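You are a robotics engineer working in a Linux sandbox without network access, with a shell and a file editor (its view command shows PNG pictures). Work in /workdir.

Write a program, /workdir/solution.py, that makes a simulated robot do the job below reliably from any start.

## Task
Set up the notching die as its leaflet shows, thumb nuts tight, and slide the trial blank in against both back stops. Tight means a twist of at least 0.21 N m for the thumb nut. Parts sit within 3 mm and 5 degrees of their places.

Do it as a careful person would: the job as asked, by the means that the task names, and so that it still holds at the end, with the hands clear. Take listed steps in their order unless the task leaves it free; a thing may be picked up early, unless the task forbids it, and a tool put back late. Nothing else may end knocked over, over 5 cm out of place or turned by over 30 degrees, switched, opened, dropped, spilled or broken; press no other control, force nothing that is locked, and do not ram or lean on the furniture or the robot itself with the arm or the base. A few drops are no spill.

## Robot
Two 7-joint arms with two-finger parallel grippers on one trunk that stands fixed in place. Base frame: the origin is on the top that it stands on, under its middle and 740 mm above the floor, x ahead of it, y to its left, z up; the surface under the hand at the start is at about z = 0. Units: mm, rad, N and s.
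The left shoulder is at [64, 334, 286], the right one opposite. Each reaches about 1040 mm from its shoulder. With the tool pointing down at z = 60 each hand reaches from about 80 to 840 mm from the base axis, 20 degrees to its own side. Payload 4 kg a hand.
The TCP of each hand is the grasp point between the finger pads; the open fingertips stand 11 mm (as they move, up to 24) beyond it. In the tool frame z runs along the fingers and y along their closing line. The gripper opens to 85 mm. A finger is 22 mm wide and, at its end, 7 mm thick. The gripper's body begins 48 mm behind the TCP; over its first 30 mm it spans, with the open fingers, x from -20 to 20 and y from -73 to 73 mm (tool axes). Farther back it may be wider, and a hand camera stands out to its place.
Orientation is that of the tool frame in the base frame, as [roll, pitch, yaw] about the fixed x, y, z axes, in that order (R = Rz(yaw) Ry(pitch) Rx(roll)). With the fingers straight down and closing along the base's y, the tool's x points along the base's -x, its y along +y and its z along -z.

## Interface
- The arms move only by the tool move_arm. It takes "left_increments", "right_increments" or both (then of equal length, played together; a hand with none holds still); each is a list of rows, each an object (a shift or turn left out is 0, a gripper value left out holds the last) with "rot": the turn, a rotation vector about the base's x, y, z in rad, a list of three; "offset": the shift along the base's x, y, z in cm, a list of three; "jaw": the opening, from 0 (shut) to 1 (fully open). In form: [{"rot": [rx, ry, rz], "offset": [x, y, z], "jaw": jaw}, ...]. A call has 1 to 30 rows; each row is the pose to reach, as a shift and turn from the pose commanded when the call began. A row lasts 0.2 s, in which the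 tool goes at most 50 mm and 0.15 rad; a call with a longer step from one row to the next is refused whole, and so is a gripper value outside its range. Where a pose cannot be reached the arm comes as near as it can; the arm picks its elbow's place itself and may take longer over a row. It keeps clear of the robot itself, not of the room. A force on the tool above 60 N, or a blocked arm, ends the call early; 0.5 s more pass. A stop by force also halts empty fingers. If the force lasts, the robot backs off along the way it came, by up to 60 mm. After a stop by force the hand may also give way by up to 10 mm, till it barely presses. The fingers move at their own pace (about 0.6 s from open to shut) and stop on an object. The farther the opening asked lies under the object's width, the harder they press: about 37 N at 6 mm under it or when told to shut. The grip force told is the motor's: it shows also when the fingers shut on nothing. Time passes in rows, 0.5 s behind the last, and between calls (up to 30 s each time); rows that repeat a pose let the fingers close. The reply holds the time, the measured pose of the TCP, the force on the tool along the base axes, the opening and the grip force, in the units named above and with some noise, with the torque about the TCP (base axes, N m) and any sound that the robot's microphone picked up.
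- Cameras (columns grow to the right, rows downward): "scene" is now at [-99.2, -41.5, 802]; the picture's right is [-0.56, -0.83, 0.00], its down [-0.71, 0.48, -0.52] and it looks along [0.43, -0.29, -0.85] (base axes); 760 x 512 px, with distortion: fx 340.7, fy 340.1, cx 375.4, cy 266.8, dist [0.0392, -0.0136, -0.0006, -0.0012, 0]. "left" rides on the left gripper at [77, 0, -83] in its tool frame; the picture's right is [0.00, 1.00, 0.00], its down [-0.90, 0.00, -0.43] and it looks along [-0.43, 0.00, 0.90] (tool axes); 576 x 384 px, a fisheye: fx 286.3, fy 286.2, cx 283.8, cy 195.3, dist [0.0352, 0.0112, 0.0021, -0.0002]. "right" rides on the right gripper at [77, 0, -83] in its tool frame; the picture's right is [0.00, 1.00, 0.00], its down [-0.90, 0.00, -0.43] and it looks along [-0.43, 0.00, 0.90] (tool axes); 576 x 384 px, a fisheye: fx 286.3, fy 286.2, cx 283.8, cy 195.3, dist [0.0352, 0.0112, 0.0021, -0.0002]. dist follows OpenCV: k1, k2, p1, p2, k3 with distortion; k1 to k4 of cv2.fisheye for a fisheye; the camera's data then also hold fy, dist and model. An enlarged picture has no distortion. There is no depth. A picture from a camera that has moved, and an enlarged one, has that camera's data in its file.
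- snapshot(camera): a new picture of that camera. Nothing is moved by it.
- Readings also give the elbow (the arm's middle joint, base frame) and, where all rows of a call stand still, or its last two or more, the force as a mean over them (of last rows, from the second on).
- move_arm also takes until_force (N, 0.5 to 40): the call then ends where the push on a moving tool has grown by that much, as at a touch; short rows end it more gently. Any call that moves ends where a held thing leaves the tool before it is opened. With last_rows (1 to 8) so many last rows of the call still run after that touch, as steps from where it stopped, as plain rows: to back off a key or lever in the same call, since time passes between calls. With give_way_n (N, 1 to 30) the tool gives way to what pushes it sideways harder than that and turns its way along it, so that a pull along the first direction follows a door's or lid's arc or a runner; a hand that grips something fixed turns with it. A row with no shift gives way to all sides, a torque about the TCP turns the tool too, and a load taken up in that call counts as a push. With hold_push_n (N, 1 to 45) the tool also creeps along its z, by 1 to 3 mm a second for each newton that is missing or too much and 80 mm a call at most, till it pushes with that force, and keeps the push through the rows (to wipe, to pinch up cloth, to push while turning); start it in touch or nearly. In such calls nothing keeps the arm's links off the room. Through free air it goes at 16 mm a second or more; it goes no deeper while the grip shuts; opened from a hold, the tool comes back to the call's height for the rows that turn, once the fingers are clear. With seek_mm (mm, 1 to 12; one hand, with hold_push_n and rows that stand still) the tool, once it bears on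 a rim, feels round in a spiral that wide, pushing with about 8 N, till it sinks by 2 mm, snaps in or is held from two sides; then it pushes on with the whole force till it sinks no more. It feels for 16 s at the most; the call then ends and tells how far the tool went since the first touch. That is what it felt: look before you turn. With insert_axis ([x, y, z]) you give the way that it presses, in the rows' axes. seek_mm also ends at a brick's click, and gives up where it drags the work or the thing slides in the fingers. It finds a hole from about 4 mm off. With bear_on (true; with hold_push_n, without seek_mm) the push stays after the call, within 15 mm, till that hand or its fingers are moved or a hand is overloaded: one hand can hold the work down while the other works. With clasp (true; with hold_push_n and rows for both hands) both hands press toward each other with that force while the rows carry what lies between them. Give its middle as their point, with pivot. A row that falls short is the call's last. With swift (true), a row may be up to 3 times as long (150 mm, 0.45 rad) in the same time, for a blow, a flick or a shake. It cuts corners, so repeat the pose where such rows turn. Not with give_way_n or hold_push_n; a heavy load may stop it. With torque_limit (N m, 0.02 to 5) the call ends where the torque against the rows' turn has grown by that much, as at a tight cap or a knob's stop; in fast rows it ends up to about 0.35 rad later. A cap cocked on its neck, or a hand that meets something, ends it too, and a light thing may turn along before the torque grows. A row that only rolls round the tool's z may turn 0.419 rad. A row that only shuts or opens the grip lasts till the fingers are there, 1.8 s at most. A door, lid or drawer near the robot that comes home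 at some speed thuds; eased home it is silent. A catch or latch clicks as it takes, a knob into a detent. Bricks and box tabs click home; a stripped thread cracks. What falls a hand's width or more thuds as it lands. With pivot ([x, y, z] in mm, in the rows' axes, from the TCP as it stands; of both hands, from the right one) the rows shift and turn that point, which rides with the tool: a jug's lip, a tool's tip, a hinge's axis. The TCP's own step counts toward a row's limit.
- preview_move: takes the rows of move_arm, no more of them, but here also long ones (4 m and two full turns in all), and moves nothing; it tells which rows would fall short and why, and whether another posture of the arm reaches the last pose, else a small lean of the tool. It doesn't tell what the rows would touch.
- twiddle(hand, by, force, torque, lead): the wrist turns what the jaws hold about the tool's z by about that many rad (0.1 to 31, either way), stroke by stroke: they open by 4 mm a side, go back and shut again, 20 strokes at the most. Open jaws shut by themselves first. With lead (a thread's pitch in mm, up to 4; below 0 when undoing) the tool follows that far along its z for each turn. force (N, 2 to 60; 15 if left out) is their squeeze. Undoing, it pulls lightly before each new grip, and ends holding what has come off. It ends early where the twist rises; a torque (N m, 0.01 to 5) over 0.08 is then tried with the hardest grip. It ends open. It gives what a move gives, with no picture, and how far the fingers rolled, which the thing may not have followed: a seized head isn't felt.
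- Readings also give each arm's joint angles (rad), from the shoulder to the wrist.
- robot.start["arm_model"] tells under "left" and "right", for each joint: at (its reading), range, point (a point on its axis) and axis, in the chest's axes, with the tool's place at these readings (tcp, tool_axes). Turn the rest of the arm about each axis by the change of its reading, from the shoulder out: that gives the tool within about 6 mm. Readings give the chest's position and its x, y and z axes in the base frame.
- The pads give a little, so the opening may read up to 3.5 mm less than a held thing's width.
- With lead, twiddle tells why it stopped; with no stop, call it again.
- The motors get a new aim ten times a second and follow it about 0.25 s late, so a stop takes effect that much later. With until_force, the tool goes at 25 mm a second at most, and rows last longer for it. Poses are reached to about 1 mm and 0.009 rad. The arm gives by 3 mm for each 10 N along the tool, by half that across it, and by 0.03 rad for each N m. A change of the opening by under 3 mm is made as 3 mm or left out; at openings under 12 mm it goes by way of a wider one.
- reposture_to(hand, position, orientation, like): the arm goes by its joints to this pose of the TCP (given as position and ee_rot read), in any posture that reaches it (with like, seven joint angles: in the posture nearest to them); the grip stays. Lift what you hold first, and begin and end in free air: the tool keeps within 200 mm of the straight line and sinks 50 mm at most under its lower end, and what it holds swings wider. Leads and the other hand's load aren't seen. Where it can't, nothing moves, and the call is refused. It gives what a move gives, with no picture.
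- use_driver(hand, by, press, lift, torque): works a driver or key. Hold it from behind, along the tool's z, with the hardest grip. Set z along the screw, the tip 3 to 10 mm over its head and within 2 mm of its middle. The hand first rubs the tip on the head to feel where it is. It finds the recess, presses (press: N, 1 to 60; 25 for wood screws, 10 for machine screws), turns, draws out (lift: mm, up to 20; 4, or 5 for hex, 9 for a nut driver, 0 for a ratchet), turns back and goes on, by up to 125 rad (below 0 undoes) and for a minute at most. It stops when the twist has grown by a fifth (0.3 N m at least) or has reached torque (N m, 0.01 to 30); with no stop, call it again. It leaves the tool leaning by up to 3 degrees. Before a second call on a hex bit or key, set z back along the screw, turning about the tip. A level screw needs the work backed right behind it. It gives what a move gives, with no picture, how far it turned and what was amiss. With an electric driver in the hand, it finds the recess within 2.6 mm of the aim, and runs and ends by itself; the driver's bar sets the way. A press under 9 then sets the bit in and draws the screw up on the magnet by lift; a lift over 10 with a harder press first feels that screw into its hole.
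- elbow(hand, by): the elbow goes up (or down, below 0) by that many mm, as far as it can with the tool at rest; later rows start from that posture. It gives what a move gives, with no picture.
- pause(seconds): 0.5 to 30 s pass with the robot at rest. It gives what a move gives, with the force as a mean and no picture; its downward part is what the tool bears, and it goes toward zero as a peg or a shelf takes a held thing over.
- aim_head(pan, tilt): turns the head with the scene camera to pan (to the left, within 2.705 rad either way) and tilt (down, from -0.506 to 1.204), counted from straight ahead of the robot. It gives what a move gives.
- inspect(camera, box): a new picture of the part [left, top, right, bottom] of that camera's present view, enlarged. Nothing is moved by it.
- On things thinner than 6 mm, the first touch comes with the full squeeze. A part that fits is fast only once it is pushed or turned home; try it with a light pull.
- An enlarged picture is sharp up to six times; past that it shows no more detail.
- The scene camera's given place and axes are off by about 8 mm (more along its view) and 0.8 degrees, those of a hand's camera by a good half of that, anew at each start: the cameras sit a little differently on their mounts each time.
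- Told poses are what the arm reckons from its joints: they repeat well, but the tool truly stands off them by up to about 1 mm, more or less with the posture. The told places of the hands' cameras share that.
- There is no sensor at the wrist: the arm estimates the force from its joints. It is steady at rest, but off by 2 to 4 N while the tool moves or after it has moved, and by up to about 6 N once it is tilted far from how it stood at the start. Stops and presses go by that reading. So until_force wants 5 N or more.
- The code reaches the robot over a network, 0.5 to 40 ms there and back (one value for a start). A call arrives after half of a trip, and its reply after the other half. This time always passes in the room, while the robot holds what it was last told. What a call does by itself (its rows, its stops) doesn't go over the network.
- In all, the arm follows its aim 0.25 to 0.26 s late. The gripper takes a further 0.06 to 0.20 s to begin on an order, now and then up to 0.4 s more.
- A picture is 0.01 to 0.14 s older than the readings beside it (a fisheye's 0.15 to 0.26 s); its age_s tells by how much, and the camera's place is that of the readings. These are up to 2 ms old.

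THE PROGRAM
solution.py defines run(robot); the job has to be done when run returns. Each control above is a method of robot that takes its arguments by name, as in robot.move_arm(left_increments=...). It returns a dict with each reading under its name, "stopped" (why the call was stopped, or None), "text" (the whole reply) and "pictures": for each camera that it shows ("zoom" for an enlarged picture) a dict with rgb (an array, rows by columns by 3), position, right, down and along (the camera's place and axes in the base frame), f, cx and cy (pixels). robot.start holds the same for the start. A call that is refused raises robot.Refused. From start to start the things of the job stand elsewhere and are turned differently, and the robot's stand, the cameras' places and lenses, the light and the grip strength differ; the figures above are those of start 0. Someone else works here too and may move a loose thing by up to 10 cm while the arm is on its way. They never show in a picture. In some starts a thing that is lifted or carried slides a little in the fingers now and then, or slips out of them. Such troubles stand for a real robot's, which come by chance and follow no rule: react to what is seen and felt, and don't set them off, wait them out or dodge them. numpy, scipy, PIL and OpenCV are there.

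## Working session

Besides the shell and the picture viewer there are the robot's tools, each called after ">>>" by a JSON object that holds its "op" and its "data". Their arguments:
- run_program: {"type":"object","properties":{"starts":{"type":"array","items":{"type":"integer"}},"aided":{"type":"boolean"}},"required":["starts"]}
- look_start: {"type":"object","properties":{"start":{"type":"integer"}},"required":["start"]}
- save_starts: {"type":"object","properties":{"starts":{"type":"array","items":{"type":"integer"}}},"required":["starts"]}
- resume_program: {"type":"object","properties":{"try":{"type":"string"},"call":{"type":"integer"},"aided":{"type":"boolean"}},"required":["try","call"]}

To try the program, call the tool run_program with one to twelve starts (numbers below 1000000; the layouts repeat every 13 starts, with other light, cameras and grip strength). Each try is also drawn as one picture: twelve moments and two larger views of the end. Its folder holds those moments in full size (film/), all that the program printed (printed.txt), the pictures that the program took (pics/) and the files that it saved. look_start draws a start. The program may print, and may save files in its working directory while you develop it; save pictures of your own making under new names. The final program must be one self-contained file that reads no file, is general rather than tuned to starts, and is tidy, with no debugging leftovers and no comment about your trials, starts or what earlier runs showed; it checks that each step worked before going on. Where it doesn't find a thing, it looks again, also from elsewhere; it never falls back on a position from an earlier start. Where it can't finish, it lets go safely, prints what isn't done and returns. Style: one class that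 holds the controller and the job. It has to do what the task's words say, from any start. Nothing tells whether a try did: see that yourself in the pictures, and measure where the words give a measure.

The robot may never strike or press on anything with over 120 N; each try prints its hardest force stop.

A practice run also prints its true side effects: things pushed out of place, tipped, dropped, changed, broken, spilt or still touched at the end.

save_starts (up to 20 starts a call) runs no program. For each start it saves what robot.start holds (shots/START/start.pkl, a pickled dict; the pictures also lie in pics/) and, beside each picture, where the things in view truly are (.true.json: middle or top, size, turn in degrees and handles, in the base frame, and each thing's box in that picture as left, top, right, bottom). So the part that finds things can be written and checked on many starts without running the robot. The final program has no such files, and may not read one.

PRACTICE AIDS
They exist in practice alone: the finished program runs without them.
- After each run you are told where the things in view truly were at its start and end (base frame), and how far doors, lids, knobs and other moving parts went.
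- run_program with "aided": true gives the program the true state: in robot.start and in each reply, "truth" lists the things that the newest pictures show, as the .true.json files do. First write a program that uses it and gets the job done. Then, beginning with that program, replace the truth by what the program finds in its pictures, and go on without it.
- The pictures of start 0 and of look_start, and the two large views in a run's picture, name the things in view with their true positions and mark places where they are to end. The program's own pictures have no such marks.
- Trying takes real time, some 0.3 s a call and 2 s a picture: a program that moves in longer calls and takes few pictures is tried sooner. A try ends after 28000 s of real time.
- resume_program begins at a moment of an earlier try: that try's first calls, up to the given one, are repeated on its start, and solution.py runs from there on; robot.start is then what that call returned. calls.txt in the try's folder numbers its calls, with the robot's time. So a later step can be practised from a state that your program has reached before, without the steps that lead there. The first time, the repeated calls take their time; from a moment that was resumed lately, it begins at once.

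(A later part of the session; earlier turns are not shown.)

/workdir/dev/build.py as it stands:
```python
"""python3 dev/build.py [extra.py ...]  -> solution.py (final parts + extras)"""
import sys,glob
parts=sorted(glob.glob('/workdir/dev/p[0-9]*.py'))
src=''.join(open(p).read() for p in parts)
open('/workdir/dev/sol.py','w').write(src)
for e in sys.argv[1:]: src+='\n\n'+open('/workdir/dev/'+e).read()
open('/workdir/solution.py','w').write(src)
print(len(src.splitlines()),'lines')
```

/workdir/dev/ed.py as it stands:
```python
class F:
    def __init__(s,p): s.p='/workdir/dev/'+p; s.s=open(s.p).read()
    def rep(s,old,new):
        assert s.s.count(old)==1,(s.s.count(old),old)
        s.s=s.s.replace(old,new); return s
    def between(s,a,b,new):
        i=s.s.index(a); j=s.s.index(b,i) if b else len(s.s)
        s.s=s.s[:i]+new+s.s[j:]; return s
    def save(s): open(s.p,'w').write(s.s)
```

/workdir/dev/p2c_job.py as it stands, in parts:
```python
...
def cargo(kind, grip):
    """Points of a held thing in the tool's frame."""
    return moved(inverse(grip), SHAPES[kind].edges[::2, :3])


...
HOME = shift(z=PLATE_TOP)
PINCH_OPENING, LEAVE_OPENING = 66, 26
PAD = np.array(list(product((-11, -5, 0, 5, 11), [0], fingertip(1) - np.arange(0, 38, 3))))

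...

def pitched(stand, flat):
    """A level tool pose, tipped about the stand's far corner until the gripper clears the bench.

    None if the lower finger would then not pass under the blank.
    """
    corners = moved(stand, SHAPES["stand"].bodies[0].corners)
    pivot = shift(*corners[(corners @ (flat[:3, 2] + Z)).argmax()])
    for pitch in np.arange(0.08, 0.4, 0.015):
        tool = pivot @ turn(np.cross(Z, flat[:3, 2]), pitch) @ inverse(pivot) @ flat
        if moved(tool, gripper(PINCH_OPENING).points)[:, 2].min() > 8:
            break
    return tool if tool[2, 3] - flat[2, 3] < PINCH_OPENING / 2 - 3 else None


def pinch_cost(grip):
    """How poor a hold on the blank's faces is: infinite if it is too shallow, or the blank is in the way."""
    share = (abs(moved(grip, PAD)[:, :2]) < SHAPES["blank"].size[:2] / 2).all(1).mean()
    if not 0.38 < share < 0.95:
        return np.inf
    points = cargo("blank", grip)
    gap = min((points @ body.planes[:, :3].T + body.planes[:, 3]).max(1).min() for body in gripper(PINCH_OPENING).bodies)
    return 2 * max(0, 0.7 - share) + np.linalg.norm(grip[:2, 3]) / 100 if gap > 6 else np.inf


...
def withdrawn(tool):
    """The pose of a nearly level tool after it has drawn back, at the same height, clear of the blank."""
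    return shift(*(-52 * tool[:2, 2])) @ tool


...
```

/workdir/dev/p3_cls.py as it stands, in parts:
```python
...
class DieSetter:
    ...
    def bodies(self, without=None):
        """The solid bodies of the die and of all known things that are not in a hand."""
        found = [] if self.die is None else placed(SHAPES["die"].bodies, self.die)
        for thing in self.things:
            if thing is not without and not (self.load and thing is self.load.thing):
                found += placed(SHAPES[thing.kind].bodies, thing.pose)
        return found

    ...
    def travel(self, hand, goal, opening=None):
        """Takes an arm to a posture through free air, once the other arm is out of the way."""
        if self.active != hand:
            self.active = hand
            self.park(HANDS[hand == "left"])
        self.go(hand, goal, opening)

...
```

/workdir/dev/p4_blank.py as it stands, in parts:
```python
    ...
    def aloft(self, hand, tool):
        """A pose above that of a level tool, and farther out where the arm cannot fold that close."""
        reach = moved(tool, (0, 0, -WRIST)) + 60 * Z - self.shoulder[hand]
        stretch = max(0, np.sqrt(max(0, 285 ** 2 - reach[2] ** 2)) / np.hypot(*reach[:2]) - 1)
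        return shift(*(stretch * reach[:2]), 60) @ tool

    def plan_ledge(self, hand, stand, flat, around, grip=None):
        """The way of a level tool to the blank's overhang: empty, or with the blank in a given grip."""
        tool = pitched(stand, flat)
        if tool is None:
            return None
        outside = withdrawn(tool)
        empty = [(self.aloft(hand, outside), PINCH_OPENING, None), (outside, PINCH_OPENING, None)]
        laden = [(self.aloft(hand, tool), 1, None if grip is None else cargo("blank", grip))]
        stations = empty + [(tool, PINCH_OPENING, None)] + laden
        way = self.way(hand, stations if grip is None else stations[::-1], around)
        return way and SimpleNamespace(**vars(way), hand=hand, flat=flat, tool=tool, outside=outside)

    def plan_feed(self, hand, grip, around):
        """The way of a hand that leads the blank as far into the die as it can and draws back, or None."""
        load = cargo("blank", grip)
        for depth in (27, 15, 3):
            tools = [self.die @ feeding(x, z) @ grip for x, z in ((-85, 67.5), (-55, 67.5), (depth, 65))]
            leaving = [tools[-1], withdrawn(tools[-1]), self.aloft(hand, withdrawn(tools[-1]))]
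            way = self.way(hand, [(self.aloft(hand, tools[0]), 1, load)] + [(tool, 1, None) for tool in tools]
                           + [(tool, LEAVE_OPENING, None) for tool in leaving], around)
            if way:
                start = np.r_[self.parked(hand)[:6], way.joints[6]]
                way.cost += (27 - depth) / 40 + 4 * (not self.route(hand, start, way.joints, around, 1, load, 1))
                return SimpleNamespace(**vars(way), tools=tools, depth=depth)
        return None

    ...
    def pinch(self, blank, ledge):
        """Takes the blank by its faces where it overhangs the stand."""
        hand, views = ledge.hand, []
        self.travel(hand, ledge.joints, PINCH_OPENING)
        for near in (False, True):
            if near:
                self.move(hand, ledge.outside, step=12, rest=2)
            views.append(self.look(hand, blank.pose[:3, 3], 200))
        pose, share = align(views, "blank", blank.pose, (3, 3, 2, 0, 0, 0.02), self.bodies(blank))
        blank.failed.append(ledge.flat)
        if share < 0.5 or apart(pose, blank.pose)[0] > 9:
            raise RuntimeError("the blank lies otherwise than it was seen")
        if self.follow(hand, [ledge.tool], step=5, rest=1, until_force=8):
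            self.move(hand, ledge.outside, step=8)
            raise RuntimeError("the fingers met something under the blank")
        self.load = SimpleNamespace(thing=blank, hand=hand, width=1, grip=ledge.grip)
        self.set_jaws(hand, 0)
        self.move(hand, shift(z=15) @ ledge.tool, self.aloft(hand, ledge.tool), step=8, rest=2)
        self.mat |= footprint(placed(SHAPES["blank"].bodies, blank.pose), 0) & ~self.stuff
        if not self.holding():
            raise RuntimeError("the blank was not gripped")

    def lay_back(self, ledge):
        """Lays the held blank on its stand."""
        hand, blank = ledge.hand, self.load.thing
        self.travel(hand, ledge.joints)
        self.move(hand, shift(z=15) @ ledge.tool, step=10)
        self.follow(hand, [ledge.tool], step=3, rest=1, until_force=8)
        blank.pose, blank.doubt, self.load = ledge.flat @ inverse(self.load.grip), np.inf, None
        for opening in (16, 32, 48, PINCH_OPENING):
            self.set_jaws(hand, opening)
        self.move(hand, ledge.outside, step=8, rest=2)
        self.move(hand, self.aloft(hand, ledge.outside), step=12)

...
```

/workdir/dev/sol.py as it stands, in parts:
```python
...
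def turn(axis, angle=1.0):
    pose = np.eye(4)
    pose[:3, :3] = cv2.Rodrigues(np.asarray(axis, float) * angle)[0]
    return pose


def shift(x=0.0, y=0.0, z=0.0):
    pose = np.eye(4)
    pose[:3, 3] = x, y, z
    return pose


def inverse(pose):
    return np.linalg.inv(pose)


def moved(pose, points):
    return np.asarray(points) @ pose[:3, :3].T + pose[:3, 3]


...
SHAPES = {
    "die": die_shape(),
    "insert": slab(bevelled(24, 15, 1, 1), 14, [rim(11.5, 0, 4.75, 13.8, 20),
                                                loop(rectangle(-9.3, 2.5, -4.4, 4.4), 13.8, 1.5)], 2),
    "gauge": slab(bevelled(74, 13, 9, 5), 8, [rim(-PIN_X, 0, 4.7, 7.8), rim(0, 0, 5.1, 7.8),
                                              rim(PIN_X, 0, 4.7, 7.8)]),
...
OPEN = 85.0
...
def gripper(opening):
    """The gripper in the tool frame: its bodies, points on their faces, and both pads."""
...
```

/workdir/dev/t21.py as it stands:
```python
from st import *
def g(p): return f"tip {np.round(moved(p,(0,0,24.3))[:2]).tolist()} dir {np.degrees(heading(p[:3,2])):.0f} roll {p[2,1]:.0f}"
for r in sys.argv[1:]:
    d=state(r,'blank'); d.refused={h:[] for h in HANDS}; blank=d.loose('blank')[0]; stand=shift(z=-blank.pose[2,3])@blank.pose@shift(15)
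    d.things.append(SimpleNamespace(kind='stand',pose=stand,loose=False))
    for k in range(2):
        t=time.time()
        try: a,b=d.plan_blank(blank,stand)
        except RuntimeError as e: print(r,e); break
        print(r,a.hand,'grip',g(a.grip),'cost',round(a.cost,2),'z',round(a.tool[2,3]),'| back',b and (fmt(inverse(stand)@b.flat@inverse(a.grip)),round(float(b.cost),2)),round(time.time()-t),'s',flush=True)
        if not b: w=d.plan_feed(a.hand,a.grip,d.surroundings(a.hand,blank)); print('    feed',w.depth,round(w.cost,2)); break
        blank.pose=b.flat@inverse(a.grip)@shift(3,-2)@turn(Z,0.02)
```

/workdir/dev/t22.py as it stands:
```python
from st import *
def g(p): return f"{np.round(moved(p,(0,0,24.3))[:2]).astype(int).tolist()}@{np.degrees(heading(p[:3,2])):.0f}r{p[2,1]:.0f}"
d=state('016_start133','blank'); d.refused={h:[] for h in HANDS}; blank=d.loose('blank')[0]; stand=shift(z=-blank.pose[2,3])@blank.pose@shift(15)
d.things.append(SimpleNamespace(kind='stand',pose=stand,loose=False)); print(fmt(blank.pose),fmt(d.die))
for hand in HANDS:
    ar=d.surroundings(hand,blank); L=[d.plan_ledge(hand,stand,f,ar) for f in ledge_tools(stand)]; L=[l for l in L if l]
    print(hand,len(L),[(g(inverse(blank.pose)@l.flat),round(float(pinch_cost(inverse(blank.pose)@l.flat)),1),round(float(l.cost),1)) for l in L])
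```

```bash
cd /workdir && python3 - <<'E'
import sys; sys.path.insert(0,'/workdir/dev')
from ed import F
f=F('p2c_job.py')
f.rep('PINCH_OPENING, LEAVE_OPENING = 66, 26\n','LEAVE_OPENING = 26\n')
f.between('def pitched','def pinch_cost','''def pitched(stand, flat, gap):
    """A level tool pose, tipped about the stand's far corner until the gripper is a gap above the bench.

    Also gives the opening with which the lower finger then passes under the blank, or None.
    """
    corners = moved(stand, SHAPES["stand"].bodies[0].corners)
    pivot = shift(*corners[(corners @ (flat[:3, 2] + Z)).argmax()])
    for pitch in np.arange(0.08, 0.4, 0.015):
        tool = pivot @ turn(np.cross(Z, flat[:3, 2]), pitch) @ inverse(pivot) @ flat
        opening = 4 * int((tool[2, 3] - flat[2, 3]) / 2) + 10
        if opening < OPEN and moved(tool, gripper(opening).points)[:, 2].min() > gap:
            return tool, opening
    return flat, None


''')
f.rep('gripper(PINCH_OPENING).bodies','gripper(48).bodies')
f.save()
f=F('p4_blank.py')
f.between('        tool = pitched(stand, flat)','    def plan_feed','''        for gap in (8, 22):
            tool, opening = pitched(stand, flat, gap)
            if opening is None:
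                break
            outside = withdrawn(tool)
            stations = [(self.aloft(hand, outside), opening, None), (outside, opening, None), (tool, opening, None),
                        (self.aloft(hand, tool), 1, None if grip is None else cargo("blank", grip))]
            way = self.way(hand, stations if grip is None else stations[::-1], around)
            if way:
                way.cost += gap / 20
                return SimpleNamespace(**vars(way), hand=hand, flat=flat, tool=tool, outside=outside, opening=opening)
        return None

''')
f.rep('self.travel(hand, ledge.joints, PINCH_OPENING)','self.travel(hand, ledge.joints, ledge.opening)')
f.rep('for opening in (16, 32, 48, PINCH_OPENING)','for opening in np.linspace(0, ledge.opening, 5)[1:]')
f.save()
E
python3 dev/build.py; cd dev; python3 t22.py; python3 t21.py 016_start133
```

```text
1841 lines
[277.0, -300.0, 40.0] yaw 15.0 tilt 0.0 [282.2, -578.9, 0.0] yaw -0.0 tilt 0.0
left 5 [('[-41, -43]@-60r1', inf, 3.2), ('[-36, 62]@-30r1', 0.9, 1.9), ('[-31, 75]@-30r1', 1.0, 1.3), ('[-29, 79]@-22r1', 1.0, 2.0), ('[-11, 87]@-22r1', 1.5, 1.3)]
right 12 [('[-39, 14]@-45r1', 0.6, 2.7), ('[-38, 40]@-38r1', 0.8, 2.0), ('[-38, 58]@-38r1', 0.9, 1.2), ('[-33, 72]@-38r1', 1.0, 2.4), ('[-24, 83]@-38r-1', 1.6, 2.7), ('[-36, 62]@-30r1', 0.9, 1.8), ('[-31, 75]@-30r1', 1.0, 1.3), ('[-21, 86]@-30r1', 1.7, 1.3), ('[7, 86]@-30r1', 1.6, 1.6), ('[7, 86]@-30r-1', 1.6, 2.3), ('[-29, 79]@-22r1', 1.0, 2.0), ('[-11, 87]@-22r1', 1.5, 1.4)]
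016_start133 no hand can pinch the blank so that it goes into the die
```

```bash
cd /workdir; ls dev; wc -l dev/p[0-9]*.py; cat dev/p1_geo.py
```

```text
a.txt
b.txt
base.py
build.py
col.py
dbg.py
e1.py
e2.py
e3.py
ed.py
kin.py
l1.png
l2.png
l3.png
lay.py
m.png
m2.png
m3.png
mont.py
o0.png
o1.png
o10.png
o11.png
o12.png
o13.png
o14.png
o15.png
o16.png
o17.png
o2.png
o3.png
o4.png
o5.png
o6.png
o7.png
o8.png
o9.png
p1_geo.py
p2_vis.py
p2b_det.py
p2c_job.py
p3_cls.py
p4_blank.py
par.pkl
sh.py
sheet.py
sheet0.png
sheet12.png
sheet4.png
sheet8.png
sol.py
st.py
t1.py
t10.py
t11.py
t12.py
t13.py
t14.py
t15.py
t16.py
t17.py
t18.py
t19.py
t2.py
t20.py
t21.py
t22.py
t3.py
t4.py
t5.py
t6.py
t7.py
t8.py
t9.py
tr.sh
truth.py
vis0.py
vis1.py
vw.py
x1.py
x2.py
x3.py
x4.py
x5.py
x6.py
  301 dev/p1_geo.py
  150 dev/p2_vis.py
  165 dev/p2b_det.py
  148 dev/p2c_job.py
  813 dev/p3_cls.py
  264 dev/p4_blank.py
 1841 total
"""Sets up the notching die as its leaflet shows and slides the trial blank in.

Lengths are in mm, angles in rad, poses are 4 x 4 matrices in the base frame. The die's own
frame lies on the bench midway between the two studs, with x towards the back stops.
"""
from contextlib import suppress
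from functools import lru_cache
from itertools import product
from types import SimpleNamespace

import cv2
import numpy as np
from scipy import ndimage
from scipy.optimize import least_squares
from scipy.sparse.csgraph import dijkstra
from scipy.spatial import ConvexHull
from scipy.spatial.transform import Rotation

# ---------------------------------------------------------------------------- rigid motions

X, Y, Z = np.eye(3)


def turn(axis, angle=1.0):
    pose = np.eye(4)
    pose[:3, :3] = cv2.Rodrigues(np.asarray(axis, float) * angle)[0]
    return pose


def shift(x=0.0, y=0.0, z=0.0):
    pose = np.eye(4)
    pose[:3, 3] = x, y, z
    return pose


def inverse(pose):
    return np.linalg.inv(pose)


def moved(pose, points):
    return np.asarray(points) @ pose[:3, :3].T + pose[:3, 3]


def nudge(vector):
    """The pose for a shift and a rotation vector, given as six numbers."""
    return shift(*vector[:3]) @ turn(vector[3:])


def difference(start, end):
    """Shift and rotation vector, in base axes, that lead from one pose to another."""
    spin = Rotation.from_matrix(end[:3, :3] @ start[:3, :3].T).as_rotvec()
    return np.r_[end[:3, 3] - start[:3, 3], spin]


def advanced(pose, vector):
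    """The pose after a shift and a turn about its own origin, both in base axes."""
    result = turn(vector[3:]) @ pose
    result[:3, 3] = pose[:3, 3] + vector[:3]
    return result


def apart(one, other):
    """Distance and angle between two poses."""
    vector = difference(one, other)
    return np.linalg.norm(vector[:3]), np.linalg.norm(vector[3:])


def heading(vector):
    return np.arctan2(vector[1], vector[0])


def wrap(angle):
    return (angle + np.pi) % (2 * np.pi) - np.pi


DOWN = turn(Y, np.pi)

# ---------------------------------------------------------------------------- shapes


def solid(corners):
    """A convex body: its corners and its bounding planes, whose normals point outwards."""
    corners = np.asarray(corners, float)
    planes = np.unique(ConvexHull(corners).equations.round(6), axis=0)
    middle = corners.mean(0)
    return SimpleNamespace(corners=corners, planes=planes, middle=middle,
                           reach=np.linalg.norm(corners - middle, axis=1).max())


def placed(bodies, pose):
    back = inverse(pose)
    return [SimpleNamespace(corners=moved(pose, body.corners), planes=body.planes @ back,
                            middle=moved(pose, body.middle), reach=body.reach) for body in bodies]


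def rod(start, end, radius):
    across = np.linalg.svd([np.subtract(end, start)])[2][1:]
    return solid([point + spoke for point in (start, end) for spoke in circle(0, 0, radius, 10) @ across])


def prism(outline, low, high):
    return solid([(x, y, z) for x, y in outline for z in (low, high)])


def rectangle(x0, x1, y0, y1):
    return [(x0, y0), (x1, y0), (x1, y1), (x0, y1)]


def circle(x, y, radius, count=16):
    angles = np.arange(count) * 2 * np.pi / count
    return np.c_[x + radius * np.cos(angles), y + radius * np.sin(angles)]


def bevelled(x, y, dx, dy):
    """A rectangle of half sizes x and y with its corners cut by dx and dy."""
    half = [(x - dx, -y), (x, dy - y), (x, y - dy), (x - dx, y)]
    return half + [(-a, -b) for a, b in half]


def line(start, end, step):
    """Points along an edge, each followed by the edge's direction."""
    start, end = np.asarray(start, float), np.asarray(end, float)
    length = np.linalg.norm(end - start)
    count = max(1, round(length / step))
    points = start + np.outer((np.arange(count) + 0.5) / count, end - start)
    return np.c_[points, np.tile((end - start) / length, (count, 1))]


def loop(outline, z, step=3.0):
    ring = [(x, y, z) for x, y in outline]
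    return np.vstack([line(a, b, step) for a, b in zip(ring, ring[1:] + ring[:1])])


def rim(x, y, radius, z, count=16):
    spokes = circle(0, 0, 1, count)
    return np.c_[circle(x, y, radius, count), np.full(count, z),
                 -spokes[:, 1], spokes[:, 0], np.zeros(count)]


def shape(bodies, edges, barrels=()):
    """Bodies, sharp edges and upright cylinders (x, y, radius, low, high) of a thing."""
    corners = np.vstack([body.corners for body in bodies])
    return SimpleNamespace(bodies=bodies, edges=np.vstack(edges), barrels=barrels,
                           middle=(corners.min(0) + corners.max(0)) / 2,
                           size=corners.max(0) - corners.min(0))


def slab(outline, height, holes, step=3.0):
    """A flat part with its origin in the middle of its underside."""
    edges = [loop(outline, height - 0.4, step), loop(outline, 0.3, 2 * step)]
    return shape([prism(outline, 0, height)], edges + holes)


SHOE_TOP, PLATE_TOP, PIN_TOP, STUD_TOP = 50.0, 64.0, 84.0, 98.0
PIN_X, PIN_Y, STOP_X, STOP_Y = 57.0, 106.5, 67.0, 40.0
SHANK = 12.5


def die_shape():
    bodies = [prism(rectangle(-40, 90, -45, 45), 30, SHOE_TOP - 1),
              prism(rectangle(-33.5, 84.5, -70, 70), SHOE_TOP, PLATE_TOP),
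              prism(rectangle(-41, -33, -70, 70), SHOE_TOP, PLATE_TOP - 3)]
    edges = [loop(rectangle(-33.5, 84.5, -70, 70), PLATE_TOP - 0.2, 5),
             loop([(-85, 45), (-85, 143), (90, 143), (90, -143), (-85, -143), (-85, -45),
                   (-40, -45), (-40, 45)], SHOE_TOP - 2, 6)]
    barrels = []
    for side in (1, -1):
        bodies.append(prism(rectangle(-85, 90, 45 * side, 143 * side), 30, SHOE_TOP - 1))
        edges.append(rim(STOP_X, STOP_Y * side, 4.65, PLATE_TOP))
        for x, radius, tip, top in ((-PIN_X, 4, 2.4, PIN_TOP), (PIN_X, 4, 2.4, PIN_TOP),
                                    (0, 3.7, 3, STUD_TOP)):
            bodies.append(solid([(*p, z) for r, z in ((radius, SHOE_TOP), (radius, top - 4), (tip, top))
                                 for p in circle(x, PIN_Y * side, r, 8)]))
            edges.append(rim(x, PIN_Y * side, tip, top, 12))
            barrels.append((x, PIN_Y * side, radius, SHOE_TOP + 4, PIN_TOP - 5))
    return shape(bodies, edges, barrels)


SHAPES = {
    "die": die_shape(),
    "insert": slab(bevelled(24, 15, 1, 1), 14, [rim(11.5, 0, 4.75, 13.8, 20),
                                                loop(rectangle(-9.3, 2.5, -4.4, 4.4), 13.8, 1.5)], 2),
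    "gauge": slab(bevelled(74, 13, 9, 5), 8, [rim(-PIN_X, 0, 4.7, 7.8), rim(0, 0, 5.1, 7.8),
                                              rim(PIN_X, 0, 4.7, 7.8)]),
    "stripper": slab(bevelled(68, 23, 3, 3), 10, [rim(-PIN_X, 10, 4.6, 9.8, 24), rim(0, 10, 4.8, 9.8, 24),
                                                  rim(PIN_X, 10, 4.6, 9.8, 24)]),
    "nut": shape([prism(circle(0, 0, 13.6, 24), 0, 15)],
                 [rim(0, 0, 13.6, 15, 48), rim(0, 0, 13.6, 0, 36), rim(0, 0, 4.35, 15, 24)],
                 [(0, 0, 13.9, 1, 14)]),
    "stop": shape([prism(circle(0, 0, 4), 0, SHANK), prism(circle(0, 0, 7), SHANK, 29)],
                  [rim(0, 0, 6.7, 28.6, 32), rim(0, 0, 6.7, SHANK + 0.3, 24), rim(0, 0, 3.6, 0.3, 16)],
                  [(0, 0, 4, 1.5, SHANK - 0.5), (0, 0, 7, SHANK + 1.5, 27.5)]),
    "blank": shape([prism(rectangle(-60, 60, -92.5, 92.5), 0, 1)],
                   [loop(rectangle(-60, 60, -92.5, 92.5), 0.7, 4)]),
    "stand": shape([prism(rectangle(-40, 40, -70, 70), 0, 40)],
                   [loop(rectangle(-40, 40, -70, 70), 40, 4)]),
}

# ---------------------------------------------------------------------------- the robot

HANDS = ("left", "right")
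UPPER_ARM, FOREARM, WRIST = 420.8, 314.4, 309.5
SIGNS = {"left": np.array([-1, 1, 1, 1, 1, 1, 1]), "right": np.array([1, 1, -1, 1, -1, 1, -1])}
LIMITS = np.array([3.054, 2.199, 3.054, 2.53, 3.054, 2.042, 3.054])
CAMERA = shift(77, 0, -83) @ turn(Y, -0.4447) @ turn(Z, np.pi / 2)
OPEN = 85.0
TRUNK = [((0, 0, 0), (0, 0, 20), 58), ((35, 0, 125), (-60, 0, 110), 40),
         ((0, 0, 60), (-125, 0, 760), 30), ((-150, 0, 800), (-150, 0, 860), 110)]


def forward(shoulder, joints):
    """Elbow, wrist and tool pose of an arm."""
    q = joints
    upper = shift(*shoulder) @ turn(Z, q[0]) @ turn(Y, q[1]) @ turn(Z, q[2]) @ shift(z=UPPER_ARM)
    fore = upper @ turn(Y, q[3]) @ shift(z=FOREARM)
    tool = fore @ turn(Z, q[4]) @ turn(Y, q[5]) @ turn(Z, q[6] + np.pi) @ shift(z=WRIST)
    return upper[:3, 3], fore[:3, 3], tool


def links(shoulder, joints):
    """Column, upper arm, forearm and wrist of an arm, each as its two ends and its radius."""
    elbow, wrist, tool = forward(shoulder, joints)
    return [(shoulder * (1, 1, 0), shoulder, 48), (shoulder, elbow, 50), (elbow, wrist, 44),
            (wrist, moved(tool, (0, 0, -140)), 44)]


def ball_joint(pose):
    """The two sets of angles about z, y and z that make up a rotation."""
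    lean = np.arccos(np.clip(pose[2, 2], -1, 1))
    if lean < 1e-4:
        return [np.array([heading(pose[:3, 0]), 0, 0])]
    first, last = heading(pose[:3, 2]), np.arctan2(pose[2, 1], -pose[2, 0])
    return [np.array([first, lean, last]), wrap(np.array([first + np.pi, -lean, last + np.pi]))]


def postures(shoulder, tool, swivels=np.linspace(-0.9, 0.9, 7)):
    """Sets of joint angles that reach a tool pose with the elbow swung that far from the top."""
    reach = tool[:3, 3] - WRIST * tool[:3, 2] - shoulder
    span = np.linalg.norm(reach)
    if not 200 < span < UPPER_ARM + FOREARM - 8:
        return []
    bend = np.arccos((span ** 2 - UPPER_ARM ** 2 - FOREARM ** 2) / (2 * UPPER_ARM * FOREARM))
    lead = np.arctan2(FOREARM * np.sin(bend), UPPER_ARM + FOREARM * np.cos(bend))
    aimed, flange = turn(Z, heading(reach)) @ turn(Y, np.arccos(reach[2] / span)), tool @ turn(Z, np.pi)
    found = []
    for swivel in swivels:
        upper = aimed @ turn(Z, swivel) @ turn(Y, -lead)
        wrists = ball_joint((upper @ turn(Y, bend)).T @ flange)
        found += [np.r_[arm, bend, wrist] for arm in ball_joint(upper) for wrist in wrists]
    return sorted((q for q in found if (abs(q) < LIMITS - 0.07).all()), key=strain)


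def strain(joints):
    """How awkward a posture is: rolled links, and joints near their ends."""
    return 0.5 * (abs(joints[2]) + abs(joints[4])) + 3 * np.maximum(0, abs(joints) - LIMITS + 0.3).sum()


def fingertip(opening):
    """How far the fingertips stand beyond the TCP."""
    return np.sqrt(57.5 ** 2 - (opening / 2 - 5.7) ** 2) - 33


@lru_cache(maxsize=None)
def gripper(opening):
    """The gripper in the tool frame: its bodies, points on their faces, and both pads."""
    def bar(start, end, thickness, width):
        along = np.subtract(end, start)
        frame = shift(0, *start) @ turn(X, -np.arctan2(*along))
        return frame, (-width, width), (-thickness, thickness), (-4, np.linalg.norm(along) + 4), 8

    pad, tip = opening / 2, fingertip(opening)
    swing = 0.699 - np.arcsin((pad - 5.7) / 57.5)
    knuckle = np.array([30.6 + 31.7 * np.cos(swing - 0.12), -83.5 + 31.7 * np.sin(swing - 0.12)])
    inner, outer = np.array([pad + 7.5, tip - 44]), np.array([pad + 24.5, tip - 51])
    boxes = []
    for side in (1, -1):
        mirror = np.array([side, 1])
        boxes += [(np.eye(4), (-11, 11), (side * pad, side * (pad + 7)), (tip - 38, tip), 5.5),
                  (np.eye(4), (-9, 9), (side * (pad + 7), side * (pad + 13)), (tip - 44, tip - 6), 6),
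                  bar(inner * mirror, outer * mirror, 7, 13.5),
                  bar(outer * mirror, knuckle * mirror, 7, 14),
                  bar(inner * mirror, np.array([13.2, -77.5]) * mirror, 6, 19.5)]
    boxes += [(np.eye(4), (-20, 20), (-24, 24), (-70, -48), 12),
              (np.eye(4), (-22, 22), (-44, 44), (-100, -68), 15),
              (np.eye(4), (-56, -30), (-19, 19), (-124, -88), 13),
              (np.eye(4), (64, 99), (-14, 14), (-118, -80), 12),
              (np.eye(4), (38, 80), (-46, 46), (-182, -140), 15)]
    bodies, points = [], []
    for frame, *spans, step in boxes:
        ticks = [np.linspace(a, b, int(np.ceil(abs(b - a) / step)) + 1) for a, b in spans]
        grid = np.array(list(product(*ticks)))
        on_face = np.any([np.isin(grid[:, k], spans[k]) for k in range(3)], axis=0)
        points.append(moved(frame, grid[on_face]))
        bodies.append(solid(moved(frame, list(product(*spans)))))
    return SimpleNamespace(bodies=bodies[:-2], points=np.vstack(points))


def segment_distance(points, start, end):
    start, along = np.asarray(start, float), np.subtract(end, start)
    share = np.clip((points - start) @ along / (along @ along), 0, 1)
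    return np.linalg.norm(points - start - np.outer(share, along), axis=1)
```

```bash
cd /workdir; cat dev/p2_vis.py dev/p2b_det.py
```

```text
# ---------------------------------------------------------------------------- pictures

CELL = 2.0
GRID = np.dstack(np.meshgrid(np.arange(-150, 900, CELL), np.arange(-1250, 1250, CELL), indexing="ij"))


def cells(points):
    """Index of the cells of the bench map under some points."""
    index = np.rint((np.asarray(points)[..., :2] - GRID[0, 0]) / CELL).astype(int)
    return tuple(np.clip(index, 0, np.array(GRID.shape[:2]) - 1).T)


def distance_to(mask):
    return CELL * cv2.distanceTransform((~mask).astype(np.uint8), cv2.DIST_L2, 5).clip(0, 999)


def broad(mask, width):
    """The parts of a mask on the bench map that are at least that wide."""
    return cv2.morphologyEx(mask.astype(np.uint8), cv2.MORPH_OPEN, np.ones((int(width / CELL) | 1,) * 2)) > 0


def footprint(bodies, grow):
    """The cells of the bench map under some bodies or within grow mm of them."""
    mask = np.zeros(GRID.shape[:2], np.uint8)
    for body in bodies:
        cv2.fillConvexPoly(mask, cv2.convexHull(np.transpose(cells(body.corners)[::-1]).astype(np.int32)), 1)
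    return distance_to(mask > 0) <= grow


def make_view(picture, mount):
    """An undistorted picture with its camera's pose, corrected by the measured mounting error."""
    axes = np.transpose([picture["right"], picture["down"], picture["along"]])
    told = shift(*picture["position"]) @ turn(Rotation.from_matrix(axes).as_rotvec())
    image = np.log(cv2.GaussianBlur(picture["rgb"].astype(np.float32), (0, 0), 0.8) + 8)
    grain = np.median(np.linalg.norm(image[::3, 1::3] - image[::3, :-1:3], axis=2))
    return SimpleNamespace(told=told, eye=told @ mount, f=picture["f"], image=image, grain=grain,
                           centre=np.array([picture["cx"], picture["cy"]]), screens=[])


def project(view, points):
    local = moved(inverse(view.eye), points)
    return view.centre + view.f * local[..., :2] / np.maximum(local[..., 2:], 1)


def sample(image, pixels):
    return cv2.remap(image, pixels.astype(np.float32), None, cv2.INTER_LINEAR, borderMode=cv2.BORDER_REPLICATE)


def hidden(points, eye, bodies, grow):
    """Which points the bodies, grown by a margin, hide from an eye."""
    result = np.zeros(len(points), bool)
    for body in bodies:
        here = points @ body.planes[:, :3].T + body.planes[:, 3] - grow
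        there = body.planes[:, :3] @ eye + body.planes[:, 3] - grow
        crossing = here / np.where(abs(here - there) < 1e-9, 1e-9, here - there)
        enter = np.where(here > 0, np.where(there < 0, crossing, 2), 0).max(1)
        leave = np.where((here <= 0) & (there > 0), crossing, 1).min(1)
        result |= enter < leave
    return result



def outline(view, kind, pose, screens):
    """The points, with their directions, on those edges of a thing that a picture can show."""
    form, eye = SHAPES[kind], moved(inverse(pose), view.eye[:3, 3])
    edges = [form.edges]
    for x, y, radius, low, high in form.barrels:
        towards = eye[:2] - (x, y)
        spread = np.arccos(radius / max(np.linalg.norm(towards), radius))
        for angle in (heading(towards) + spread, heading(towards) - spread):
            side = x + radius * np.cos(angle), y + radius * np.sin(angle)
            edges.append(line((*side, low), (*side, high), 1.5))
    edges = np.vstack(edges)
    edges = edges[~hidden(edges[:, :3], eye, form.bodies, -0.8)]
    points = moved(pose, edges[:, :3])
    pixels = project(view, points)
    inside = ((pixels > 4) & (pixels < np.array(view.image.shape[1::-1]) - 5)).all(1)
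    return edges[inside & ~hidden(points, view.eye[:3, 3], view.screens + screens, 1.5)]


def cross_sections(view, edges, poses, reach):
    """How clear an edge the picture shows across each edge point, every half pixel within reach.

    Also gives how far each point goes across its edge from the first pose to each of the others.
    """
    pixels = project(view, moved(poses[0], edges[:, :3]))
    along = project(view, moved(poses[0], edges[:, :3] + 0.1 * edges[:, 3:])) - pixels
    along /= np.linalg.norm(along, axis=1, keepdims=True) + 1e-9
    across = along[:, ::-1] * (-1, 1)
    slopes = [((project(view, moved(pose, edges[:, :3])) - pixels) * across).sum(1) for pose in poses[1:]]
    track = pixels[:, None] + np.arange(-reach - 1, reach + 1.1, 0.5)[:, None] * across[:, None]
    strips = [sample(view.image, track + step * along[:, None]) for step in (-2, 0, 2)]
    strip = sum(strips) / 3
    rise = np.linalg.norm(strip[:, 4:] - strip[:, :-4], axis=2)
    askew = np.linalg.norm(strips[2] - strips[0], axis=2)[:, 2:-2] / 2
    rise = np.maximum(rise - 0.5 * askew, 0)
    return rise / (rise + 0.04 + 3 * view.grain), np.transpose(slopes)


def align(views, kind, pose, spread, screens=(), frame=None):
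    """Fits a thing's edges to pictures; returns its pose and the share of its edges that match.

    spread tells how far the first pose may be off, along and about the axes of frame, which by
    default are the base axes in the thing's middle. The search narrows round by round.
    """
    frame = shift(*moved(pose, SHAPES[kind].middle)) if frame is None else frame
    basis = np.diag(spread)[np.flatnonzero(spread)]
    random = np.random.default_rng(0)

    def posed(amounts):
        return frame @ nudge(amounts @ basis) @ inverse(frame) @ pose

    def measure(amounts, scale):
        poses = [posed(amounts + step) for step in np.eye(len(basis) + 1, len(basis), -1) / 100]
        seen = [(view, outline(view, kind, poses[0], list(screens))) for view in views]
        seen = [(view, edges) for view, edges in seen if len(edges) >= 12]
        if not seen:
            return None, None
        pixels_per_mm = max(view.f / apart(view.eye, frame)[0] for view, _ in seen)
        far = np.linalg.norm(np.multiply(spread, np.repeat([1, SHAPES[kind].size.max() / 2], 3)))
        reach = int(min(2 * scale * far * pixels_per_mm, 120)) + 3
        strength, slopes = zip(*(cross_sections(view, edges, poses, reach) for view, edges in seen))
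        return np.vstack(strength), 200 * np.vstack(slopes)

    amounts, share = np.zeros(len(basis)), 0.0
    for scale in (1, 0.45, 0.2, 0.08, 0, 0, 0):
        strength, slopes = measure(amounts, scale)
        if strength is None:
            return pose, 0.0
        rows, middle = np.arange(len(strength)), strength.shape[1] // 2
        if scale:
            width = 1 + 2 * int(0.12 * scale * np.median(np.linalg.norm(slopes, axis=1)))
            strength = ndimage.uniform_filter1d(ndimage.maximum_filter1d(strength, width), width)
            steps = scale * random.normal(size=(3000, len(basis)))
            steps[0] = 0
            columns = np.clip(np.rint(middle + steps @ slopes.T).astype(int), 0, 2 * middle)
            score = strength[rows, columns].mean(1) - 0.004 * ((amounts + steps) ** 2).sum(1)
            amounts = amounts + steps[score.argmax()]
            continue
        peak = 1 + (strength * np.exp(-np.linspace(-1, 1, 2 * middle + 1) ** 2 / 2))[:, 1:-1].argmax(1)
        before, best, after = (strength[rows, peak + k] for k in (-1, 0, 1))
        bow = np.minimum(before - 2 * best + after, -1e-6)
        misses = peak - middle + np.clip((before - after) / (2 * bow), -1, 1)
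        weights = np.where(best > 0.3, best, 0) / (1 + (misses / 2) ** 2)
        normal = slopes.T * weights @ slopes + 20 * np.eye(len(basis))
        amounts = amounts + np.linalg.solve(normal, slopes.T @ (weights * misses) - 20 * amounts)
        share = np.mean((best > 0.35) & (abs(misses) < 3))
    return posed(amounts), share


def silhouette(view, bodies, grow):
    """The pixels that some bodies cover, and those within grow pixels of them."""
    mask = np.zeros(view.image.shape[:2], np.uint8)
    for body in bodies:
        depth = moved(inverse(view.eye), body.corners)[:, 2] - 10
        front, back = body.corners[depth > 0], body.corners[depth <= 0]
        if len(front):
            share = depth[depth > 0, None] / (depth[depth > 0, None] - depth[depth <= 0])
            cuts = front[:, None] + share[..., None] * (back - front[:, None])
            pixels = project(view, np.vstack([front, cuts.reshape(-1, 3)])).clip(-3e4, 3e4)
            cv2.fillConvexPoly(mask, cv2.convexHull(pixels.round().astype(np.int32)), 1)
    return cv2.dilate(mask, np.ones((2 * grow + 1,) * 2)) > 0


def overhead(view, layer, height):
    """A layer of a picture, laid on the bench map as if all it shows were at one height."""
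    local = inverse(view.eye)[:3] @ [[0, CELL, GRID[0, 0, 0]], [CELL, 0, GRID[0, 0, 1]], [0, 0, height], [0, 0, 1]]
    lens = np.array([[view.f, 0, view.centre[0]], [0, view.f, view.centre[1]], [0, 0, 1]])
    plan = cv2.warpPerspective(layer.astype(np.float32), lens @ local, GRID.shape[1::-1],
                               flags=cv2.INTER_LINEAR | cv2.WARP_INVERSE_MAP)
    rows, columns = np.ogrid[:plan.shape[0], :plan.shape[1]]
    return plan * (local[2, 0] * columns + local[2, 1] * rows + local[2, 2] > 0)


def colours(view, shown):
    """Which pixels show the green mat, and which something yellow, pale or dark."""
    red, green, blue = cv2.split(cv2.GaussianBlur(view.image, (0, 0), 1.0))
    greenness, warmth, light = green - (red + blue) / 2, red - blue, (red + green + blue) / 3
    cool = shown & (warmth < np.percentile(warmth[shown], 15) + 0.25)
    lit = cool & (light > np.median(light[cool]) - 0.5)
    level = np.percentile(greenness[lit], 70)
    likely = lit & (abs(greenness - level) < 0.03)

    def above_mat(layer):
        weight, total = (cv2.blur(np.float32(likely * value), (121, 121)) for value in (1, layer))
        return layer - (total + 0.02 * np.median(layer[likely])) / (weight + 0.02)

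    greenness, warmth, light = map(above_mat, (greenness, warmth, light))
    grey = ((greenness < -0.025) | (light > 0.35) | (light < -0.65)) & (warmth < 0.22)
    return {"mat": ~grey & (warmth < 0.1), "yellow": (warmth > 0.45) & (greenness > 0),
            "pale": grey & (light > -0.1), "dark": grey & (light < 0.2)}


def looks(colour, filled, least, height, turns, outlines, near, far):
    """How a thing shows from above.

    Its colour fills a share of its outlines, which lie at a height, and is absent from a band
    between near and far round them. A sighting has to match by at least a given amount.
    """
    return SimpleNamespace(colour=colour, filled=filled, least=least, height=height, turns=turns,
                           outlines=outlines, near=near, far=far)


HALF_TURN = range(0, 180, 6)
YAWS = np.arange(12) * np.pi / 6
ROUND = ("nut", "stop")
LYING = shift(0, 0, 7) @ turn(Y, np.pi / 2) @ shift(z=-19)
LOOKS = {
    "die": looks("yellow", 1, 0.7, SHOE_TOP, range(-60, 61, 6),
                 [rectangle(-83, 88, 74 * side, 141 * side) for side in (1, -1)], 8, 30),
    "blank": looks("pale", 0.98, 0.86, 41, HALF_TURN, [rectangle(-58, 58, -90, 90)], 6, 20),
    "stripper": looks("yellow", 0.9, 0.7, 7, HALF_TURN, [rectangle(-66, 66, -21, 21)], 7, 16),
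    "gauge": looks("pale", 0.7, 0.68, 8, HALF_TURN, [rectangle(-70, 70, -11, 11)], 5, 14),
    "insert": looks("dark", 0.7, 0.62, 14, range(0, 180, 10), [rectangle(-22, 22, -13, 13)], 5, 14),
    "nut": looks("dark", 0.7, 0.62, 15, [0], [circle(0, 0, 12)], 5, 14),
    "stop": looks("yellow", 0.62, 0.62, 20, [0], [circle(0, 0, 4.5)], 16, 22),
}


@lru_cache(maxsize=None)
def stencil(kind, degrees):
    """Weights that count a colour for a thing within its outline and against it just outside."""
    outlines, near, far = LOOKS[kind].outlines, LOOKS[kind].near, LOOKS[kind].far
    size = int(np.linalg.norm(np.vstack(outlines), axis=1).max() + far) // int(CELL) + 2
    inside = np.zeros((2 * size + 1,) * 2, np.uint8)
    for corners in outlines:
        spots = np.array(corners) @ turn(Z, np.radians(degrees))[:2, :2].T / CELL + size
        cv2.fillConvexPoly(inside, np.rint(spots[:, ::-1] * 16).astype(np.int32), 1, shift=4)
    around = (distance_to(inside > 0) > near) & (distance_to(inside > 0) <= far)
    return ((inside / inside.sum() - around / around.sum()) / 2).astype(np.float32)


def patches(view, kind, layers, shown, least):
    """Rough poses of patches that have a thing's colour and outline, the likeliest first."""
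    turns = LOOKS[kind].turns
    plan = overhead(view, np.where(layers[LOOKS[kind].colour], 1, -1) * shown, LOOKS[kind].height)
    if not (plan > 0).any():
        return []
    left, top, width, depth = cv2.boundingRect((plan > 0).astype(np.uint8))
    part = np.s_[max(top - 60, 0):top + depth + 60, max(left - 60, 0):left + width + 60]
    scores = np.array([cv2.filter2D(plan[part], -1, stencil(kind, degrees), borderType=cv2.BORDER_CONSTANT)
                       for degrees in turns])
    best, found = scores.max(0), []
    while best.max() > least and len(found) < 8:
        cell = np.unravel_index(best.argmax(), best.shape)
        yaw = np.radians(turns[scores[:, cell[0], cell[1]].argmax()])
        found.append(shift(*GRID[part][cell]) @ turn(Z, yaw))
        best[np.linalg.norm(GRID[part] - GRID[part][cell], axis=2) < max(20, SHAPES[kind].size.max() / 2)] = 0
    return found


def guesses(kind, rough):
    """The ways in which a thing may rest where a patch of its colour was seen."""
    if kind == "stop":
        return [rough, rough @ shift(z=5)] + [rough @ turn(Z, yaw) @ LYING for yaw in YAWS[::2]]
    if kind == "blank":
        return [rough @ shift(z=SHAPES["stand"].size[2]) @ turn(Z, np.pi * (rough[0, 0] < 0))]
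    return [rough, rough @ turn(Z, np.pi)] if kind in ("insert", "stripper") else [rough]


def identify(view, kind, rough, screens):
    """The best fitting pose for a thing near a patch, and the share of its edges that match."""
    fits = []
    for pose in guesses(kind, rough):
        upright = pose[2, 2] > 0.5
        turning = 0 if kind in ROUND and upright else 0.3 if kind == "stop" else 4 / SHAPES[kind].size.max()
        fits.append(align([view], kind, pose, (3, 3, 0, 0, 0, turning), screens))
    return max(fits, key=lambda fit: fit[1])


def centre(kind, pose):
    return moved(pose, SHAPES[kind].middle)


def overlap(kind, pose, other_kind, other_pose):
    """Whether two sightings claim the same place on the bench."""
    def within(kind, pose, point):
        local = moved(inverse(pose), point) - SHAPES[kind].middle
        return (abs(local) < SHAPES[kind].size / 2 + (5, 5, 15)).all()

    return (within(kind, pose, centre(other_kind, other_pose))
            or within(other_kind, other_pose, centre(kind, pose)))


def likeness(view, kind, pose, layers, shown):
    """Shares of a thing's colour within its outline and just outside it, and of mat around it."""
    covered = silhouette(view, placed(SHAPES[kind].bodies, pose), 0)
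    millimetre = view.f / apart(view.eye, pose)[0]
    outside = distance_to(covered) / (CELL * millimetre)
    colour = layers[LOOKS[kind].colour]
    zones = ((colour, covered), (colour, (outside > 2.5) & (outside < 6)), (layers["mat"], abs(outside - 14) < 4))
    return [(layer & zone & shown).sum() / max((zone & shown).sum(), 0.4 * zone.sum(), 1) for layer, zone in zones]


def sightings(view, layers, shown, screens):
    """The loose parts that a picture shows: kind, pose and how well each matches, up to 1."""
    found = []
    for kind in list(LOOKS)[1:]:
        for rough in patches(view, kind, layers, shown, 0.55):
            if likeness(view, kind, guesses(kind, rough)[0], layers, shown)[2] < 0.4:
                continue
            pose, share = identify(view, kind, rough, screens)
            within, beside, _ = likeness(view, kind, pose, layers, shown)
            match = share * min(1, within / LOOKS[kind].filled) * (1 - 1.5 * beside)
            if DEBUG is not None: DEBUG.append((kind, pose, share, within, beside, _, match))
            if match > LOOKS[kind].least:
                found.append((kind, pose, match))
    kept = []
    for kind, pose, match in sorted(found, key=lambda sighting: -sighting[2]):
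        if not any(overlap(kind, pose, *other[:2]) for other in kept):
            kept.append((kind, pose, match))
    return kept
DEBUG=None
```

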